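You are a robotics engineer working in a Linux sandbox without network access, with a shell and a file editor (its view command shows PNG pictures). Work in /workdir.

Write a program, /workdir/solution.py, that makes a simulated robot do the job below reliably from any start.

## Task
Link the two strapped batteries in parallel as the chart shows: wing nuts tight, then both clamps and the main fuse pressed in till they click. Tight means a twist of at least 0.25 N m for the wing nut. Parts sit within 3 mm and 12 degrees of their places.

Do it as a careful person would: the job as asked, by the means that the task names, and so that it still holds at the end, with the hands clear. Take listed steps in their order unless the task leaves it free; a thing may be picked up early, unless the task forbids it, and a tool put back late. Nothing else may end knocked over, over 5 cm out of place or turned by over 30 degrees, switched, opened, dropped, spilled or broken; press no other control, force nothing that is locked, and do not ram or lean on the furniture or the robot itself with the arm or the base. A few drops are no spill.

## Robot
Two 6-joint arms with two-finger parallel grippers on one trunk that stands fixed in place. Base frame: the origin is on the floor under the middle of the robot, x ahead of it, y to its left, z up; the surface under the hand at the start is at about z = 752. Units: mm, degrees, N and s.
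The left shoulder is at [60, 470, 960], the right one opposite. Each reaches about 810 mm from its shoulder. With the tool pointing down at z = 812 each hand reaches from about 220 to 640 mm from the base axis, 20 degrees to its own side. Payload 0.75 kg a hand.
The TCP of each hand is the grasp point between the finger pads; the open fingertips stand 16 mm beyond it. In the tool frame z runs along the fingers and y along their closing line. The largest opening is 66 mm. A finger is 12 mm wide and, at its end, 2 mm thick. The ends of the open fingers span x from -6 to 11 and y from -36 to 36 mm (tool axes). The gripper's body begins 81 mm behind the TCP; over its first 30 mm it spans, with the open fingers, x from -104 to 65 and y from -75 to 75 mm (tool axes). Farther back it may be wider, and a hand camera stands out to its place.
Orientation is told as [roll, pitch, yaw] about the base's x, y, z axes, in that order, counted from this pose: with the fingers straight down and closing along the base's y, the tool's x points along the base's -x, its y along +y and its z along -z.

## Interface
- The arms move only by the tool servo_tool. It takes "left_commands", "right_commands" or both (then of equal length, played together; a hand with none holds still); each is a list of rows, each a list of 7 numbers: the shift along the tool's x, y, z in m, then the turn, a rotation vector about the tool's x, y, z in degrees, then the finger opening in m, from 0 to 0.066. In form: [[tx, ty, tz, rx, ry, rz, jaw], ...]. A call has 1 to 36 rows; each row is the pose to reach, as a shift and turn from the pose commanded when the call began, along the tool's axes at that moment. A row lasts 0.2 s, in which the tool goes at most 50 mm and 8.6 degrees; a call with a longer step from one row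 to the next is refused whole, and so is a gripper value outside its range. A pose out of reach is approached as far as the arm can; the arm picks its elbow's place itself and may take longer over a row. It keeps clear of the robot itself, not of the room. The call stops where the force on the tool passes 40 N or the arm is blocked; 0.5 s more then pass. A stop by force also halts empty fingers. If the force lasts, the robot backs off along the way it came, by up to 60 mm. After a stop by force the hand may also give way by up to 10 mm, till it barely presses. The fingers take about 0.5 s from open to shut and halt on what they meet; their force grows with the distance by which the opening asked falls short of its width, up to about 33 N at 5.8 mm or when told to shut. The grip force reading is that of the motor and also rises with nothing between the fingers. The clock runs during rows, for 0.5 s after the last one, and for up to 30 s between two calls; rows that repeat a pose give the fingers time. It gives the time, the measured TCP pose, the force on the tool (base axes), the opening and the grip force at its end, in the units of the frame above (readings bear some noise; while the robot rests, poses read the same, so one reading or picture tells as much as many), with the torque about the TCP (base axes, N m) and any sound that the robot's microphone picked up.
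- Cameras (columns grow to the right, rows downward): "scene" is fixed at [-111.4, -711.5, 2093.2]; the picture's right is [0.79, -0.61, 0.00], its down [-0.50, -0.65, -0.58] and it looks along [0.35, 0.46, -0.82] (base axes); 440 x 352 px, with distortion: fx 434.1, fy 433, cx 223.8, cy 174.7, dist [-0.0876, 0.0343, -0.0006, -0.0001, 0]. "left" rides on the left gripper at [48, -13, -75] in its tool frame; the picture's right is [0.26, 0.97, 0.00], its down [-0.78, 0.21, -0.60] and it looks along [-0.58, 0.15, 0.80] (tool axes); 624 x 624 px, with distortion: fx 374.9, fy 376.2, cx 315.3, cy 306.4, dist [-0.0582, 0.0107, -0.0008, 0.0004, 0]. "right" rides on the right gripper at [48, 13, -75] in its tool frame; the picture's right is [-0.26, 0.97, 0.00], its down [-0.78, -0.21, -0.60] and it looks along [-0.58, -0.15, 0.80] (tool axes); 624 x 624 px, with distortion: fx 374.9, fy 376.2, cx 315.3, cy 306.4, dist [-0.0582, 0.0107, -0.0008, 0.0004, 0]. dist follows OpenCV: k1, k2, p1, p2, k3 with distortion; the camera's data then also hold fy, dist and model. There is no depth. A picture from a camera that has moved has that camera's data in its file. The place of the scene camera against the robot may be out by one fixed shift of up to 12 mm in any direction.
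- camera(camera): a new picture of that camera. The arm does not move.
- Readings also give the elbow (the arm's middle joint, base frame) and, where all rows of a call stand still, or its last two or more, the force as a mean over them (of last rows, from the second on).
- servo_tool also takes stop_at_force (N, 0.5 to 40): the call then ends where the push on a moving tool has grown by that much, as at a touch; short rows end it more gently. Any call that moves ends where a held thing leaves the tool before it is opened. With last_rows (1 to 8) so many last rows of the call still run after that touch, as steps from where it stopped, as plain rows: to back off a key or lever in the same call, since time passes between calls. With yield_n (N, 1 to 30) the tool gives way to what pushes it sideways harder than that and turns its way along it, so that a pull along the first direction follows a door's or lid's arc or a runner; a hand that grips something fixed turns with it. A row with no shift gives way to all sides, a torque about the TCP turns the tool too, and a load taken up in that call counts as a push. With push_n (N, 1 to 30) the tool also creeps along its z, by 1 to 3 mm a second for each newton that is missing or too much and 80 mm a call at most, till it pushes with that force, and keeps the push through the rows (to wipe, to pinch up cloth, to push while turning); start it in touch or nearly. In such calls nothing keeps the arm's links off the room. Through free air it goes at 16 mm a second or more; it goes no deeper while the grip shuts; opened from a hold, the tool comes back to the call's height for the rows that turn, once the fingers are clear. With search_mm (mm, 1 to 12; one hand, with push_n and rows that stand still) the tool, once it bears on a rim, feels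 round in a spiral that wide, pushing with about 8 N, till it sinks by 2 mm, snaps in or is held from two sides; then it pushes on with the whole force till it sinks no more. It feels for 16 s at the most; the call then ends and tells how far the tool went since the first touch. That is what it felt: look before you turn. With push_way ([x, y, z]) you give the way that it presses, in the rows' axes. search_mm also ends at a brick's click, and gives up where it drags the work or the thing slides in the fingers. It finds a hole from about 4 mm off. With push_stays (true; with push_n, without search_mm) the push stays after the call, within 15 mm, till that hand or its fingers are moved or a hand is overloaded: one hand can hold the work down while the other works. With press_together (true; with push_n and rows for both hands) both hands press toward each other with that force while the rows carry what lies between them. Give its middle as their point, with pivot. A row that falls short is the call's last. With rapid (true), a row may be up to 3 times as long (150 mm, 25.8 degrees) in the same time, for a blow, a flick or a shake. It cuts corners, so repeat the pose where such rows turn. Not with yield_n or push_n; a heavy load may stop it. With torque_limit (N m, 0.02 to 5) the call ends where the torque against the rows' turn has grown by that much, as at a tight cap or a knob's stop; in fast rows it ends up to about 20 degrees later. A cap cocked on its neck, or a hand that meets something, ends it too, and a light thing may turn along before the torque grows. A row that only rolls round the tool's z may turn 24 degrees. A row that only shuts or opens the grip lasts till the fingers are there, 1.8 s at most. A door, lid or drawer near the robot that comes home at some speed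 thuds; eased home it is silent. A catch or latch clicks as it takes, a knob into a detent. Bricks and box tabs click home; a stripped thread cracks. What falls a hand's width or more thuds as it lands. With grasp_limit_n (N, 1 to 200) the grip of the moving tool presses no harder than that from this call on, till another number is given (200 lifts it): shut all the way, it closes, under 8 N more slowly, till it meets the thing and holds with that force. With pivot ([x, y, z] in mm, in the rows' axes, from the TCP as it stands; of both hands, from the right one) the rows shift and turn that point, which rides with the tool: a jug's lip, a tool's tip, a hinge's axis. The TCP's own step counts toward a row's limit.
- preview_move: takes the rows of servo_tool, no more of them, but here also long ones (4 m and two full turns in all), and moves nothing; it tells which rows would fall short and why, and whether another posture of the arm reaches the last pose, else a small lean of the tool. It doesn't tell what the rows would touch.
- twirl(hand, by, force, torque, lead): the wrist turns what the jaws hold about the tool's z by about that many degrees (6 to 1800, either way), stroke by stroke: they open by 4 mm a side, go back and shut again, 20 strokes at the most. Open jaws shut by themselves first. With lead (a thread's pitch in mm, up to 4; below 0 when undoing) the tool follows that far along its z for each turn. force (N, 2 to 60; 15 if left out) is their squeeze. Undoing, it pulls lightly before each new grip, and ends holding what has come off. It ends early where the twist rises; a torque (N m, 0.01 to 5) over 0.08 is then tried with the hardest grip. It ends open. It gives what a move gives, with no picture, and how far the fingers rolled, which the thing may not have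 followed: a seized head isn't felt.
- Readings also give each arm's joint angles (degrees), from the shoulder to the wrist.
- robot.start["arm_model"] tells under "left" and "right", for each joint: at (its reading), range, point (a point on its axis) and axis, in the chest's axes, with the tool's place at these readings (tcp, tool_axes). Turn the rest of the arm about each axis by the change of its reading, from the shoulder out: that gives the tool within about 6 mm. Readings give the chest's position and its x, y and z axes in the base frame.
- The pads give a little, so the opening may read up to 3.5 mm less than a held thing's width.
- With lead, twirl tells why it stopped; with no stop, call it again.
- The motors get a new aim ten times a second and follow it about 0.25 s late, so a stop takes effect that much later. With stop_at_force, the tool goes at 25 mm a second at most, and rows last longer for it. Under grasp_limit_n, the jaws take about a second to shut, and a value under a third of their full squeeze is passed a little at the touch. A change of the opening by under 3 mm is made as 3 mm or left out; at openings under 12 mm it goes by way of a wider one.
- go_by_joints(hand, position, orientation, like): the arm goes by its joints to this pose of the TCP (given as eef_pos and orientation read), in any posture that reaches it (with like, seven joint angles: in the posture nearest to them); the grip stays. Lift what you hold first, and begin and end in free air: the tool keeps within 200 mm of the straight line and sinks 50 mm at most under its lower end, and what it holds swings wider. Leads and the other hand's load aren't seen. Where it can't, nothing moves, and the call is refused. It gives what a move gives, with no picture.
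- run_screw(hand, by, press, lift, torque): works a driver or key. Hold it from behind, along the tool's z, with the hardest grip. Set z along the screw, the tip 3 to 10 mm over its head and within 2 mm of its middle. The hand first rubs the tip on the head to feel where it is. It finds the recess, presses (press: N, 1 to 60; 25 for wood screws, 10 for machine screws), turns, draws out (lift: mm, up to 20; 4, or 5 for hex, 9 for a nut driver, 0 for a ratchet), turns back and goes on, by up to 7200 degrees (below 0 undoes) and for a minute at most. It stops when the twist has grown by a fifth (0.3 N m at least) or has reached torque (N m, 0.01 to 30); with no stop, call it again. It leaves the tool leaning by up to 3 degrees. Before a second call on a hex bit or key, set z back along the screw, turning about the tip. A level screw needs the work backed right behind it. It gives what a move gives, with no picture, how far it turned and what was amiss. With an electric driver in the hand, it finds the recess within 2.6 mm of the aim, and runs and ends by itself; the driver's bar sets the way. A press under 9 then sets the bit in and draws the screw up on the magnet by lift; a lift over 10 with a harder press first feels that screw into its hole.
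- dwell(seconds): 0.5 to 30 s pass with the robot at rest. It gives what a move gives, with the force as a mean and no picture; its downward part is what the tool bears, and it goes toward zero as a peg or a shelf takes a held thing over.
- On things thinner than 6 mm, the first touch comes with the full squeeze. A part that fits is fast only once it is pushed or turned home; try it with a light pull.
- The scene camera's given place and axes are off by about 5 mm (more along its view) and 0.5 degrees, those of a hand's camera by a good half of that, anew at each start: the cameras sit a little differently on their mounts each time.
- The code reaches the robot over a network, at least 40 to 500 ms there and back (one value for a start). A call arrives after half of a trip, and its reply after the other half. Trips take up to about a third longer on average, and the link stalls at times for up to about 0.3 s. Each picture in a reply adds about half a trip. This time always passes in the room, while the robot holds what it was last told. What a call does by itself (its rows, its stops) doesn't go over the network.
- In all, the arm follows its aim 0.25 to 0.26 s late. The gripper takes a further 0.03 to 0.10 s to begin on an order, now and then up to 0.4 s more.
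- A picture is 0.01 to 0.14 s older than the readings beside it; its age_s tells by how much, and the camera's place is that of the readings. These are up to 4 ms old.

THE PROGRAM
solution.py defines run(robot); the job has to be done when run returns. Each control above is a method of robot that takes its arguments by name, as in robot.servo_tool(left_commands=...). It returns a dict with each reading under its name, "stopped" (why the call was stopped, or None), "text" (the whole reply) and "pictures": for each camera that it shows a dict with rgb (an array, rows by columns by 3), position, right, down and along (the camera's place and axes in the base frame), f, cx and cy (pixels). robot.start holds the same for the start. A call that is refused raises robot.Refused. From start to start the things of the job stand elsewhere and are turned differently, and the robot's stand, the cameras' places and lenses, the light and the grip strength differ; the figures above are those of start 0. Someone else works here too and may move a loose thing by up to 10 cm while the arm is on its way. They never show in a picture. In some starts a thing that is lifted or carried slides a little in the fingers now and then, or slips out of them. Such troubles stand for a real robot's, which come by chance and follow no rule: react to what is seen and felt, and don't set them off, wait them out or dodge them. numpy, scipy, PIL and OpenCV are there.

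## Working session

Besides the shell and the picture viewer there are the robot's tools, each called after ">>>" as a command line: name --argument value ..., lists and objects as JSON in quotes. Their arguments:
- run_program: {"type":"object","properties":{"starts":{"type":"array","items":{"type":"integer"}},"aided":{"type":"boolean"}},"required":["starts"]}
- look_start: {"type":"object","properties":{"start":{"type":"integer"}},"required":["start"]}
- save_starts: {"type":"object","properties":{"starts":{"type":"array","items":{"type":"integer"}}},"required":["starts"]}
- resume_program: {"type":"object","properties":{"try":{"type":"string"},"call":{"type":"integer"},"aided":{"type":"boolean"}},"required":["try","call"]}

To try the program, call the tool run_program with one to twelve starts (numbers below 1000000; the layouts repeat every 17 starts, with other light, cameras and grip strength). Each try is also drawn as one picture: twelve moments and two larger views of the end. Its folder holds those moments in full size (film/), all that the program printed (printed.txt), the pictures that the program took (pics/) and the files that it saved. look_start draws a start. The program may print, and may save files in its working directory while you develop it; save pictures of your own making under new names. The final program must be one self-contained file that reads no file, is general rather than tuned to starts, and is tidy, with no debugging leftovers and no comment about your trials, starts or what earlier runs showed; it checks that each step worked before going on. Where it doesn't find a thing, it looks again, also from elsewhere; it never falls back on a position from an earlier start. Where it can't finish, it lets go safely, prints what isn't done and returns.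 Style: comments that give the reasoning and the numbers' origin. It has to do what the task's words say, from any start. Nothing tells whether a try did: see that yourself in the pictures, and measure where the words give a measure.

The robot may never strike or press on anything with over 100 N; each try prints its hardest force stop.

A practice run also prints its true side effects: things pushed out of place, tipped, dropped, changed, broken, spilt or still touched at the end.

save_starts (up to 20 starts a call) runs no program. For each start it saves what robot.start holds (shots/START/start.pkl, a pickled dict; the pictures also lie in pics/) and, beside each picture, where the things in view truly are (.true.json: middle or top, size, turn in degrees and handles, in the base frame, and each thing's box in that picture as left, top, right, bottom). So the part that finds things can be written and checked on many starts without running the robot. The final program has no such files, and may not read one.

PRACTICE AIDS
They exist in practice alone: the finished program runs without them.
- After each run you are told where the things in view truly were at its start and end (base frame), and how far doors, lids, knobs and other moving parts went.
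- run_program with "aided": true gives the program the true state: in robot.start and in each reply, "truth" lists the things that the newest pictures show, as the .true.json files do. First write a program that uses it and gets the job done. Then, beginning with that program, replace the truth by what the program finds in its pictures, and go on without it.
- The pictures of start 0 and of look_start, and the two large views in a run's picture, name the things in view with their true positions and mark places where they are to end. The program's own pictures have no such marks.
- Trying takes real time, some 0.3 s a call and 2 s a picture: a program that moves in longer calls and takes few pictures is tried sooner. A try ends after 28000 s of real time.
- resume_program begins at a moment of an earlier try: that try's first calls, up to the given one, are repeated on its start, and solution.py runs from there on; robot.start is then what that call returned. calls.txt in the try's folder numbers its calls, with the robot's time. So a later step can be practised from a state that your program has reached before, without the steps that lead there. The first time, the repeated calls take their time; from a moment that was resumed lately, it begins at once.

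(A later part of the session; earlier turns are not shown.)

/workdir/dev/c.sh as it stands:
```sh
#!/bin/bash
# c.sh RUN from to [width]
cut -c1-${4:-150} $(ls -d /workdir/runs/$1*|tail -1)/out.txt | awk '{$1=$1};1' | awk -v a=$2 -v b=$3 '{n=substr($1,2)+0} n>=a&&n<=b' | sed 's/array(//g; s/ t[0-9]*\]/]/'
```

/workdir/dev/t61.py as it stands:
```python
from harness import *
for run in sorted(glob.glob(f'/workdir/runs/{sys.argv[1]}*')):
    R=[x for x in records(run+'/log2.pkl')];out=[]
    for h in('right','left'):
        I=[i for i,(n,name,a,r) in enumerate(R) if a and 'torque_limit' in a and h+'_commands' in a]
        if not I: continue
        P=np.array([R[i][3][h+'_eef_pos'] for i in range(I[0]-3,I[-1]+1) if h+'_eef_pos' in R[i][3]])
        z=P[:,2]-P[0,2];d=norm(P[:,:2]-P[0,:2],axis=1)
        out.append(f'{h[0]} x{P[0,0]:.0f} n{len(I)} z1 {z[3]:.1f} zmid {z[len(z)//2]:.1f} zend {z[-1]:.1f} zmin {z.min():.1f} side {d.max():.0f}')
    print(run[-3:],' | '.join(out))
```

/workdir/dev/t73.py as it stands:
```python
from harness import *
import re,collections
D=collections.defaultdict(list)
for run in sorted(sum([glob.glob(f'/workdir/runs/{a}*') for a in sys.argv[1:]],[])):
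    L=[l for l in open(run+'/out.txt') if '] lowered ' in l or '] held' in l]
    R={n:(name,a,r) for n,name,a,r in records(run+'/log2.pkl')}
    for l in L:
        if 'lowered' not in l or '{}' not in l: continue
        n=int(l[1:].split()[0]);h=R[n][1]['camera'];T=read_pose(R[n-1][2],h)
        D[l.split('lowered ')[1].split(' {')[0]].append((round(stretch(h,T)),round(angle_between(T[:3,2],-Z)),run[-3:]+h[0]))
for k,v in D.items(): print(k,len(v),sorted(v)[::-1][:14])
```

```bash
cd /workdir; grep -H "Trouble\|Not done\|All done\|thud\|pop" runs/058_start*/out.txt | sed 's/.*start//; s/.out.txt//' | cut -c1-160; cd dev; python t61.py 058 | cut -c1-130; cat t62.py; python t62.py 058 | cut -c1-200; python t73.py 058 | cut -c1-200
```

```text
203:[1087 t1526] Trouble with the fuse: the fuse was not picked up.
203:[1165 t1624] All done.
208:[1078 t1498] All done.
216:[980 t1469] All done.
218:[1133 t1772] All done.
220:[998 t1620] All done.
222:[902 t1312] All done.
223:[1150 t1968] Trouble with the fuse: the fuse was not picked up.
223:[1229 t2098] All done.
224:[1045 t1448] All done.
225:[1004 t1546] All done.
226:[919 t1357] All done.
227:[1024 t1604] All done.
228:[980 t1456] All done.
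203 r x282 n13 z1 0.0 zmid 0.8 zend 1.9 zmin 0.0 side 4 | l x277 n13 z1 0.1 zmid 0.7 zend 1.5 zmin 0.0 side 3
208 r x382 n13 z1 0.2 zmid -0.2 zend 0.9 zmin -1.0 side 3 | l x384 n13 z1 0.4 zmid 1.0 zend 1.6 zmin 0.0 side 5
216 r x340 n13 z1 0.1 zmid 1.2 zend 1.8 zmin 0.0 side 4 | l x337 n13 z1 0.3 zmid 1.1 zend 0.8 zmin 0.0 side 4
218 r x333 n13 z1 1.5 zmid 1.0 zend 4.4 zmin -0.5 side 7 | l x340 n13 z1 0.3 zmid 0.7 zend 0.8 zmin 0.0 side 3
220 r x283 n13 z1 0.0 zmid 1.0 zend 1.4 zmin 0.0 side 3 | l x277 n13 z1 0.0 zmid 0.7 zend 1.7 zmin -0.1 side 4
222 r x337 n13 z1 -0.1 zmid 1.5 zend 2.0 zmin -0.2 side 4 | l x332 n13 z1 0.1 zmid 0.3 zend 1.2 zmin 0.0 side 3
223 r x334 n13 z1 0.2 zmid 1.5 zend 2.0 zmin 0.0 side 5 | l x330 n13 z1 0.1 zmid 2.7 zend 1.7 zmin -1.0 side 4
224 r x330 n13 z1 -0.2 zmid 0.2 zend 0.8 zmin -0.3 side 3 | l x339 n13 z1 -0.5 zmid -0.2 zend -0.6 zmin -2.5 side 3
225 r x383 n13 z1 0.3 zmid 5.0 zend 2.7 zmin -0.9 side 4 | l x386 n13 z1 -0.1 zmid 0.8 zend 1.8 zmin -0.1 side 4
226 r x283 n13 z1 -0.1 zmid -0.4 zend 0.7 zmin -1.0 side 3 | l x290 n13 z1 0.3 zmid 1.0 zend 1.3 zmin 0.0 side 5
227 r x285 n13 z1 0.1 zmid 1.0 zend 2.4 zmin -0.9 side 4 | l x283 n13 z1 0.3 zmid 1.6 zend 2.1 zmin 0.0 side 4
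228 r x288 n13 z1 -0.1 zmid 0.0 zend 0.0 zmin -0.2 side 3 | l x286 n13 z1 -0.1 zmid 0.4 zend 0.6 zmin -0.3 side 3
# overtravel of each nut: true yaw at engagement minus true yaw at the end (mod 180)
from harness import *
import re
for run in sorted(glob.glob(f'/workdir/runs/{sys.argv[1]}*')):
    T=[(n,r['truth']) for n,name,a,r in records(run+'/log2.pkl') if name=='camera' and r.get('truth')]
    E=[int(re.match(r'\[(\d+)',l)[1]) for l in open(run+'/out.txt') if 'engage from' in l];out=[]
    for e in E:
        tr=[t for n,t in T if n<=e][-1]
        c=[t for t in tr if t['name']=='wing nut' and 941<t['centre'][2]<950]
        if not c: out.append('?');continue
        c=c[0];L=[t for n,tt in T for t in tt if n>e and t['name']=='wing nut' and norm(np.array(t['centre'][:2])-c['centre'][:2])<6]
        out.append(f"{(c['yaw']-L[0]['yaw'])%180:3.0f}/{(c['yaw']-L[-1]['yaw']+40)%180-40:4.0f}")
    print(run[-3:],' | '.join(out))
203  30/  40 |  30/  51 |  29/  55 |  30/  45
208  29/  44 |  29/  48 |  30/  36 |  30/  44
216  29/  36 |  29/  57 |  30/  57 |  30/  44
218  29/  34 |  30/  35 |  30/  41 |  31/  44
220  30/  41 |  29/  44 |  29/  40 |  30/  45
222  30/  38 |  29/  43 |  30/  56 |  29/  62
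223  30/  39 |  30/  50 |  30/  31 |  30/  39
224  30/  89 |  30/  42 |  30/  33 |  30/  45
225  29/  34 |  29/  78 |  29/  71 |  30/  49
226  30/  39 |  30/  59 |  29/  48 |  30/  58
227  30/  42 |  30/  49 |  30/  55 |  30/  44
228  30/  34 |  29/  50 |  30/  38 |  30/  44
wing nut 48 [(581, 58, '225r'), (580, 59, '208r'), (572, 58, '218r'), (572, 37, '228r'), (571, 50, '224l'), (565, 39, '216r'), (563, 53, '223l'), (563, 39, '227r'), (563, 25, '223r'), (563, 24, '218l'
red clamp 12 [(562, 26, '218r'), (561, 21, '208r'), (542, 6, '222r'), (531, 32, '225r'), (530, 14, '228r'), (529, 14, '227r'), (526, 13, '226r'), (505, 15, '216r'), (489, 5, '220r'), (482, 5, '203r'),
black clamp 13 [(583, 32, '223l'), (577, 4, '218l'), (573, 38, '224l'), (565, 3, '226l'), (553, 26, '220l'), (546, 35, '208l'), (544, 19, '227l'), (544, 13, '227l'), (542, 30, '222l'), (541, 26, '203l
fuse 12 [(576, 43, '208r'), (570, 20, '216r'), (569, 18, '224r'), (568, 13, '227r'), (567, 17, '228r'), (566, 46, '225r'), (566, 21, '222r'), (566, 15, '226r'), (565, 40, '218r'), (565, 13, '203r'), (
```

```bash
cd /workdir && for s in 203 223; do n=$(grep "== laying out" runs/058_start$s/out.txt | head -1 | sed 's/^\[//; s/ .*//'); dev/c.sh 058_start$s $n 1300 170 | grep -v "press\|not risen" | head -75; echo; done
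```

```text
[901] == laying out the fuse
[904] scan fuse [(0.67, [581., 404., 752.])), (0.34, [628., 313., 757.])), (0.23, [621., 258., 752.]))]
[907] again fuse 0.81 90 [ 0.5 -0. 1.3 0.3 -0.6 0.4]
[910] take 0.78 86.42 [-0.31 0.1 0.99 0.26 -0.49 0.05]
[911] at grasp [ 0.72 0.26 2.03 0.07 -0.14 -0.26] [ 5.5 47.4 72.3 5.3 57.8 -143.1] [1.3 0.2 1.4]
[921] laid [-0.37 -0.59 -0.84 -0.12 0.14 0.15] [ 0.5 -0.8 1.7]
[924] == the black clamp
[927] scan black clamp [(0.95, [558., 475., 737.])), (0.3, [619., 328., 739.])), (0.27, [600., 321., 737.]))]
[930] again black clamp 0.9 83 [-1.1 -0.5 0.9 -0.8 -0.5 -0.2]
[933] take 0.9 81.71 [-0.24 -0.03 -0.12 -0.26 -0.44 0.31]
[934] at grasp [ 0.71 1.57 -1.1 0.34 -0.15 -0.14] [ 2.7 34.9 104.4 -35.7 19.6 69.1] [-4.5 0.4 2. ]
[942] held 0.74 61 [-1.97 -0.21 2.13 0.44 -4.72 -2.33] 30.6
[949] lowered black clamp {} [ 0.59 -0.71 2.4 ] [ 0.01 -0.13 -0.95] [ 0.4 2.4 10. ]
[950] < servo_tool heard: snap
[964] seated black clamp 0.76 [-0.2 0.11 -1.22 -0.68 1. -1.41]
[965] == the fuse
[968] scan fuse holder [(0.78, [ 620., -343., 760.])), (0.7, [ 616., -343., 765.])), (0.22, [ 633., -339., 757.]))]
[971] again fuse holder 0.7 148 [-3.9 0.1 -1.3 0. 0.2 -0.2]
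[974] again fuse 0.79 84 [-0.1 -2.5 -3.2 -0.5 0. 0. ]
[977] take 0.07 7.09 [ 2.12 -4.28 -1.47 0.02 -0. -1.76]
[980] again fuse 0.1 10 [ 1.4 -5.4 1. 0.2 0. 0.5]
[983] scan fuse []
[986] scan fuse []
[989] scan fuse []
[992] scan fuse []
[995] scan fuse []
[998] scan fuse []
[1002] scan fuse [(0.28, [623., 310., 757.])), (0.24, [622., 258., 752.]))]
[1005] scan fuse [(0.33, [627., 261., 757.])), (0.22, [626., 313., 759.]))]
[1008] scan fuse [(0.52, [623., 309., 758.])), (0.45, [636., 306., 750.])), (0.08, [619., 319., 755.]))]
[1011] again fuse 0.33 34 [-7.8 -8.8 4. -0.8 0. -4.4]
[1014] scan fuse [(0.18, [617., 314., 751.]))]
[1017] scan fuse [(0.11, [622., 314., 756.])), (0.11, [619., 322., 748.])), (0.07, [623., 261., 758.]))]
[1020] scan fuse [(0.29, [630., 318., 754.])), (0.13, [631., 260., 758.])), (0.11, [615., 251., 751.]))]
[1023] again fuse 0.23 25 [ 4.8 1.2 -5.4 0.4 0. 3.4]
[1026] scan fuse [(0.29, [624., 310., 756.])), (0.22, [613., 247., 754.])), (0.21, [623., 256., 752.]))]
[1029] scan fuse [(0.33, [626., 261., 758.])), (0.12, [625., 315., 756.]))]
[1032] scan fuse [(0.5, [631., 308., 757.])), (0.5, [636., 306., 751.]))]
[1035] scan fuse []
[1038] scan fuse [(0.14, [623., 260., 756.])), (0.11, [622., 312., 758.]))]
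[1041] scan fuse [(0.31, [627., 316., 756.])), (0.13, [624., 263., 753.]))]
[1044] again fuse 0.25 27 [ 5.6 0.1 3.2 -0.4 -0. -1. ]
[1047] again fuse 0.27 28 [ 0.7 -0.3 3.6 -0.7 -0. -3.7]
[1051] again fuse 0.12 13 [ 0.8 -7.8 -1.4 -0. 0. -0.1]
[1054] scan fuse []
[1057] scan fuse []
[1060] scan fuse []
[1063] scan fuse []
[1066] scan fuse []
[1069] scan fuse []
[1072] scan fuse []
[1075] scan fuse []
[1078] scan fuse []
[1081] scan fuse []
[1084] scan fuse []
[1087] scan fuse []
[1087] Trouble with the fuse: the fuse was not picked up.
[1090] == the fuse
[1093] scan fuse holder [(0.78, [ 620., -343., 760.])), (0.72, [ 624., -342., 755.])), (0.55, [ 614., -344., 767.]))]
[1096] again fuse holder 0.73 162 [-3.9 0.1 -1.2 -0. -0.2 -0.1]
[1099] left at fuse 0.25 27.12 [-2.37 -6.88 18.94 -5.44 0.47 -9.03]
[1102] again fuse 0.13 15 [ 0.8 -8.7 0.3 0.5 0. 2.2]
[1102] askew 0.2 20 [-3. -9.7 0.3 8.2 -0. -0.6]
[1105] scan fuse []
[1108] scan fuse []
[1111] scan fuse []
[1114] scan fuse []
[1117] scan fuse []
[1120] scan fuse []
[1123] scan fuse [(0.75, [306., -46., 927.])), (0.73, [308., -42., 923.]))]
[1126] again fuse 0.86 95 [-0.7 -2.2 -0.5 -1. 0.1 -0.2]
[1129] take 0.82 89.78 [-0.46 -0.18 0.46 -0.85 0.09 -0.12]
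[1132] at grasp [-0.7 0.28 -0.16 0.14 -0.15 0.14] [ 58.4 19.5 87.8 4.3 57.4 -30. ] [0.2 1.4 1.8]
[1136] seat [0. 0. 0.]
[1140] holder 0.6 65.19 [ 1.18 -0.29 1.33 -0.02 0.38 0.05]

[964] == laying out the fuse
[967] scan fuse [(0.72, [560., 318., 753.])), (0.33, [677., 258., 755.])), (0.2, [678., 203., 757.]))]
[970] again fuse 0.77 85 [-2.7 0.8 4.2 0.1 0.7 0. ]
[973] take 0.73 78.96 [ 0.01 0.02 0.77 0.04 0.53 -0.05]
[974] at grasp [ 0.14 0.5 1.67 0.12 -0.04 0.06] [18. 39.9 88.7 -5.6 34.5 24.4] [-3.1 1. 5.4]
[983] laid [ 1.02 -1.13 -0.5 -0.39 -0.38 -0.37] [-0.4 0.2 2.6]
[987] == the black clamp
[990] scan black clamp [(0.95, [621., 454., 742.])), (0.33, [347., 523., 740.])), (0.28, [669., 275., 740.]))]
[993] again black clamp 0.91 83 [ 0.5 0.2 1.1 0.3 -1.8 -0.7]
[996] take 0.83 75.34 [-0. -0.1 -0.6 0.04 -0.75 0.87]
[999] at grasp [-0.3 -0.31 -0.24 -0.88 2.53 0.23] [ 8.7 41.6 96.5 -72.3 17.8 103.4] [-3.2 0.7 2.1]
[1007] held 0.77 62 [-2.25 0. 2.17 -0.51 -8.35 -3.01] 30.4
[1014] lowered black clamp {} [ 0.64 -0.13 3.65] [-0.62 0.18 -0.16] [ 3.5 -2.1 6.1]
[1021] < servo_tool heard: snap
[1033] seated black clamp 0.71 [-0.57 0.74 -0.04 -0.39 0.61 0.38]
[1034] == the fuse
[1037] scan fuse holder [(0.72, [ 668., -392., 760.])), (0.52, [ 659., -392., 769.])), (0.15, [ 649., -406., 764.]))]
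[1040] again fuse holder 0.72 164 [-3. -2.7 3. -0.4 -0.1 -0.1]
[1043] again fuse 0.83 94 [ 0.8 -1.7 -0.9 -0.5 0. -0.7]
[1046] take 0.07 7.74 [-0.04 0.99 0.6 0.13 -0. -0.87]
[1049] again fuse 0.12 13 [ 7.8 0.4 -3. -0.9 -0. 2.3]
[1052] scan fuse []
[1055] scan fuse []
[1058] scan fuse []
[1061] scan fuse []
[1064] scan fuse []
[1067] scan fuse []
[1071] scan fuse [(0.3, [673., 256., 758.])), (0.22, [678., 203., 756.])), (0.1, [661., 269., 755.]))]
[1074] scan fuse [(0.3, [677., 262., 760.])), (0.13, [671., 208., 755.])), (-0.07, [661., 196., 756.]))]
[1077] scan fuse [(0.45, [682., 257., 759.])), (0.09, [671., 272., 756.]))]
[1080] scan fuse []
[1083] scan fuse [(0.37, [674., 260., 761.])), (0.36, [674., 198., 759.]))]
[1086] scan fuse [(0.11, [677., 261., 754.]))]
[1089] again fuse 0.21 23 [-6.8 1. -4.6 0.8 0.1 -3.6]
[1092] scan fuse [(0.26, [679., 203., 756.])), (0.21, [678., 256., 760.])), (0.14, [662., 195., 755.]))]
[1095] scan fuse [(0.25, [676., 261., 761.])), (0.14, [671., 208., 755.])), (-0.07, [661., 195., 756.]))]
[1098] scan fuse [(0.55, [674., 258., 759.]))]
[1101] again fuse 0.35 36 [ -6. -16.3 -0.9 1.1 0. -4.8]
[1104] scan fuse []
[1107] scan fuse [(0.37, [673., 197., 761.])), (0.24, [673., 261., 759.])), (0.18, [673., 269., 754.]))]
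[1110] scan fuse [(0.28, [681., 209., 756.])), (0.24, [680., 263., 755.])), (0.15, [663., 272., 754.]))]
[1114] again fuse 0.12 13 [ 1.7 -2. -1.9 0. -0. 3.3]
[1117] scan fuse []
[1120] scan fuse []
[1123] scan fuse []
[1126] scan fuse []
[1129] scan fuse []
[1132] scan fuse []
[1135] scan fuse []
[1138] scan fuse []
[1141] scan fuse []
[1144] scan fuse []
[1147] scan fuse []
[1150] scan fuse []
[1150] Trouble with the fuse: the fuse was not picked up.
[1153] == the fuse
[1156] scan fuse holder [(0.73, [ 666., -392., 761.])), (0.35, [ 655., -391., 768.])), (0.14, [ 628., -372., 764.]))]
[1159] again fuse holder 0.72 160 [-1.4 -2.8 1.7 -0.4 -0.2 -0.1]
[1162] left at fuse 0.29 30.52 [-6.22 -3.96 15.87 3.93 0.09 2.91]
[1165] again fuse 0.1 10 [ 6.2 -2.1 -2.4 -0.4 -0. 5.1]
[1165] askew 0.17 18 [ 2.4 -7. 5.2 -1.8 0.6 6. ]
[1168] scan fuse []
[1171] scan fuse []
[1174] scan fuse []
[1177] scan fuse []
[1180] scan fuse []
[1183] scan fuse []
[1186] scan fuse [(0.72, [374., -93., 932.])), (0.1, [ 284., -255., 930.]))]
[1189] again fuse 0.77 84 [ 2.6 1.6 -0.7 1.2 0.1 -2.5]
[1192] take 0.71 78.71 [ 0.36 -0.49 -0.36 0.5 0.04 0.09]
[1193] at grasp [ 0.36 1.38 1.2 0.45 0. -0.26] [ 50.6 28.9 71.4 -2.8 76.9 135.9] [0.6 0.3 2.6]
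[1197] seat [ -0. -15. 0.]
[1201] holder 0.54 66.09 [1.15 1.82 2.07 0.32 0.48 0.08]
[1207] lowered fuse {} [3.48 0.7 9.62] [-0.03 -0.71 0.07] [-11.2 -1.7 12. ]
[1208] < servo_tool the right tool went since the first touch: [-2.4, 0.1, -3.6] | stopped in row 10 (right hand): it sank and bears again, or is held from two si
```

```bash
cd /workdir && wc -l src/* && cat src/p9*
```

```text
   168 src/p1_geom.py
   304 src/p2_vision.py
   170 src/p3_models.py
   298 src/p4_calib.py
   257 src/p5_motion.py
   559 src/p6_job.py
   171 src/p7_links.py
   327 src/p8_nuts.py
   201 src/p9_job.py
  2455 total


# ------------------------------------------------------------------ the clamps, the fuse, the whole job

CLAMP_GRIP, CLAMP_PAD = Z * 17.0, np.array([4.0, 0.0, 10.0])
FUSE_PAD = np.array([4.0, 0.0, 11.0])
FUSE_HOME = pose(Z * (CLIP_FLOOR + FUSE_RADIUS), turn(Z * 90))      # in the holder's frame
PUSHES = (16, 23, 30, 30)                                           # N; the task gives up to 30 for push fits


class Job(Nuts):
    fuse_spot = None

    def snap_in(self, arm, part, held, goal, locate, rim, rest):
        """Lowers a held part onto its seat and presses harder and harder till it is heard to snap in."""
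        def push(force):
            # A hand that is led straight down pushes outward as well, as its joints give.
            arm.ease((1, 1, 0))
            arm.press(force, unit(-Z - 0.15 * way(bearing(arm, goal[:3, 3]))))
            note("press", force, arm.force, arm.tool[:3, 3], arm.opening)
        snaps = self.rig.snaps
        for _ in range(2):
            held, goal = self.lower_onto(arm, part, held, goal, locate, rim, rest)
            for force in PUSHES:
                if self.rig.snaps == snaps:
                    push(force)
            if self.rig.snaps > snaps:
                self.snapped[part.name] = self.rig.pops
                push(PUSHES[1])                                     # the snap may come a little short of home
                arm.ease()
                return goal
            arm.ease()
        raise Trouble(f"the {part.name} did not click")

    def clicked(self, part):
        """Whether a part was heard to snap in, and nothing to come off since."""
        return self.snapped.get(part.name) == self.rig.pops

    def seated(self, arm, part, goal):
        """Whether the camera sees a part at its seat."""
        fit = self.look(arm).find(part.shape, [goal], spread(2, 2, 2, 3, 3, 6))
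        note("seated", part.name, fit.share, change_to(goal, fit.pose))
        off = fit.pose[:3, 3] - goal[:3, 3]
        return self.clicked(part) and fit.share > 0.45 and norm(off) < 6 and off[2] < 2.7

    def left_at(self, arm, part, goal, turns):
        """The pose of a part that an earlier attempt has left on its seat or on the rim over it, or None."""
        if not self.retry:
            return None
        self.travel(arm, self.viewing(arm, goal[:3, 3] + Z * 15, 70), 66)
        guesses = [shifted(turned_about(goal, goal[:3, 3], Z * yaw), Z * height)
                   for height in (2, 9, 16) for yaw in turns]
        fit = self.look(arm).find(part.shape, guesses, spread(3, 3, 3, 5, 5, 7), 2)
        note("left at", part.name, fit.share, fit.count, change_to(goal, fit.pose))
        return rested(fit.pose, part.rest) if fit.share > 0.48 and fit.count > 30 else None

    def fit_clamp(self, arm, colour, end):
        """Presses a clamp on while still holding it: its cable is twisted and would cock a loose one."""
        clamp, place = CLAMPS[colour], np.array([end * POST_X, arm.side * TERMINAL_Y, 0.0])
        yaw = 90 * arm.side                                         # the short cable leaves toward its own side
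        goal = upright(at(self.bank, place), yaw)

        def choose(found):
            def hold(yaw, tilt):
                # The cable's pull swings the clamp between the pads, which takes some 12 degrees off the tilt.
                tool, swung = (aimed(CLAMP_GRIP, yaw, angle, 0, CLAMP_PAD) for angle in (tilt, tilt - 12))
                strain = self.strain(arm, found @ tool) + max(self.strain(arm, shifted(goal, Z * 25) @ one)
                                                              for one in (tool, swung))
                return Hold(tool, strain + (tilt / 60) ** 2 + ((yaw - 180) / 60) ** 2)
            return easiest(hold(yaw, tilt) for yaw in range(150, 211, 15) for tilt in range(0, 50, 3))
        found = self.left_at(arm, clamp, goal, range(-60, 61, 15))
        if found is None or not self.clicked(clamp) or found[2, 3] > goal[2, 3] + 6:
            held = self.fetch(arm, clamp, choose, found)
            over = self.within_reach(arm, shifted(goal, Z * 45) @ inv(held))
            self.move(arm, self.within_reach(arm, shifted(arm.aim, Z * (over[2, 3] - arm.aim[2, 3]))), over, speed=20)
            goal = self.snap_in(arm, clamp, held, goal, lambda view: upright(at(self.near(view, place), place), yaw),
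                                POST_HEIGHT, 9)
            self.let_go(arm, height=25, drawing=0)                  # the sleeve stands behind one finger
            if not self.seated(arm, clamp, shifted(goal, Z * 3)):
                raise Trouble(f"the {clamp.name} was not seen on its post")
        self.occupy(place, CAP_RADIUS, CAP_HEIGHT)
        self.park(arm)

    def fuse_hold(self, arm, found, goal, leans):
        """The hold across the fuse's middle. Being round, it may be taken and laid down with the hand leaning."""
        def hold(yaw, tilt, aside):
            tool = aimed(0 * Z, yaw, tilt, aside, FUSE_PAD)
            laid = self.fuse_goal(arm, inv(tool), goal, leans, found)[0]
            return Hold(tool, self.strain(arm, found @ tool) + laid + (tilt / 80) ** 2 + (aside / 12) ** 2)
        best = min(((yaw, tilt, 0) for yaw in (0, 180) for tilt in range(0, 31, 5)), key=lambda one: hold(*one).strain)
        return easiest(hold(yaw, best[1], aside) for yaw in (0, 180) for aside in (0, -8, 8))

    def fuse_goal(self, arm, held, goal, leans, start):
        """The turn of the fuse, end for end and about its axis, at which the arm lays it most easily,
        with the strain then."""
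        def strain(turned):
            tool = shifted(turned, Z * 15) @ inv(held)
            return (self.strain(arm, tool) + (tool[2, 1] / 1.05) ** 2
                    + (angle_between(start[:3, 0], turned[:3, 0]) / 240) ** 2)
        options = [goal @ pose(0 * Z, turn(Z * end) @ turn(X * lean)) for end in (0, 180) for lean in leans]
        return min(((strain(turned), turned) for turned in options), key=lambda one: one[0])

    def pass_fuse(self):
        """The fuse lies out of the right arm's reach, so the left one lays it on the flat of a battery.
        This is done early: once the black clamp is on, its cable may arch over the fuse's rest."""
        arm, leans = self.left, (-8, 0, 8)
        spot = self.bank @ upright((-92, -48 * np.sign(self.bank[1, 3]), FUSE_RADIUS - 2), 90)
        held = self.try_fetch(arm, FUSE, lambda found: self.fuse_hold(arm, found, spot, leans), (AWKWARD, AWKWARD))
        if held is not None:
            self.set_down(arm, FUSE, held, self.fuse_goal(arm, held, spot, leans, arm.tool @ held)[1])
            self.fuse_spot = spot
        self.park(arm)

    def find_holder(self, arm):
        for found in self.sightings(arm, HOLDER, lambda found: Hold(None, 0), (EASY, EASY)):
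            self.travel(arm, self.within_reach(arm, aimed(at(found, Z * 90), bearing(arm, found[:3, 3]), 25)))
            found = self.find_again(arm, HOLDER, found)
            if found is not None:
                return found
        raise Trouble("the fuse holder was not found")

    def fit_fuse(self):
        arm, leans = self.right, range(-40, 41, 5)
        holder = self.find_holder(arm)

        def choose(found):
            return self.fuse_hold(arm, found, holder @ FUSE_HOME, leans)
        found = self.left_at(arm, FUSE, holder @ FUSE_HOME, range(-30, 31, 15))
        if found is not None and self.clicked(FUSE) and found[2, 3] < (holder @ FUSE_HOME)[2, 3] + 3:
            return self.park(arm)
        held = self.try_fetch(arm, FUSE, choose, (AWKWARD,), self.fuse_spot if found is None else found)
        if held is None:
            self.park(arm)
            self.pass_fuse()
            held = self.fetch(arm, FUSE, choose, self.fuse_spot)
        seat = inv(holder) @ self.fuse_goal(arm, held, holder @ FUSE_HOME, leans, arm.tool @ held)[1]
        note("seat", turn_of(seat[:3, :3] @ FUSE_HOME[:3, :3].T))

        def locate(view):
            fit = view.find(HOLDER.shape, [holder], spread(2.5, 2.5, 2.5, 0.5, 0.5, 1.5))
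            note("holder", fit.share, fit.count, change_to(holder, fit.pose))
            return (fit.pose if fit.share > 0.4 else holder) @ seat
        self.carry(arm, held, shifted(holder @ seat, Z * 45))
        goal = self.snap_in(arm, FUSE, held, holder @ seat, locate, 13, 9)
        # A finger that brushes the fuse on its way up would roll it out of the clips, so they open as wide as
        # the holder's top allows, and leave along their own line.
        top = (arm.tool @ held)[2, 3] - FUSE_HOME[2, 3]
        extras = [extra for extra in range(8, 29, 2) if at(arm.tool, fingertips(arm.opening + extra))[:, 2].min() > top]
        self.let_go(arm, max(extras, default=8), 30, 1.0)
        if not self.seated(arm, FUSE, goal):
            raise Trouble("the fuse was not seen in its clips")
        self.park(arm)

    def clear(self):
        """Frees both hands and takes them out of the way."""
        for arm in (self.left, self.right):
            for free in (self.put_back, self.park, self.unwind):
                try:
                    if arm in self.sources or norm(change_to(arm.tool, self.park_pose(arm))) > 40:
                        free(arm)
                except Trouble as trouble:
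                    print(f"The {arm.hand} hand is not clear yet: {trouble}.")

    def stand_back(self):
        """Leaves the hands 200 mm over the work and beside it, with their cameras on it."""
        for arm, yaw in ((self.left, -45), (self.right, 25)):
            self.travel(arm, self.within_reach(arm, aimed(at(self.bank, (-150, 240 * arm.side, 200)), yaw, 5)), 66)

    def steps(self):
        left, right = self.left, self.right
        return [("finding the batteries", self.calibrate),
                ("the red link", self.fit_link, right, left, RED, -1),
                ("the black link", self.fit_link, left, right, DARK, 1),
                ("the nut on the right - stud", self.fit_nut, right, 1),
                ("the nut on the right + stud", self.fit_nut, right, -1),
                ("the nut on the left - stud", self.fit_nut, left, 1),
                ("the nut on the left + stud", self.fit_nut, left, -1),
                ("the red clamp", self.fit_clamp, right, RED, -1),
                ("laying out the fuse", self.pass_fuse),
                ("the black clamp", self.fit_clamp, left, DARK, 1),
                ("the fuse", self.fit_fuse),
                ("standing back", self.stand_back)]

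    def attempt(self, name, step, *arguments):
        """Does a step, beginning again from what it finds if something goes wrong. Tells whether it is done."""
        for attempt in range(5):
            self.retry = attempt > 0
            try:
                note("==", name)
                step(*arguments)
                return True
            except (Trouble, ValueError, np.linalg.LinAlgError) as trouble:     # the latter two from a hopeless fit
                print(f"Trouble with {name}: {trouble}.")
                self.clear()
        return False


def run(robot):
    job = Job(robot)
    undone = [step[0] for step in dropwhile(lambda step: job.attempt(*step), job.steps())]
    print("Not done: " + "; ".join(undone) + "." if undone else "All done.")
```

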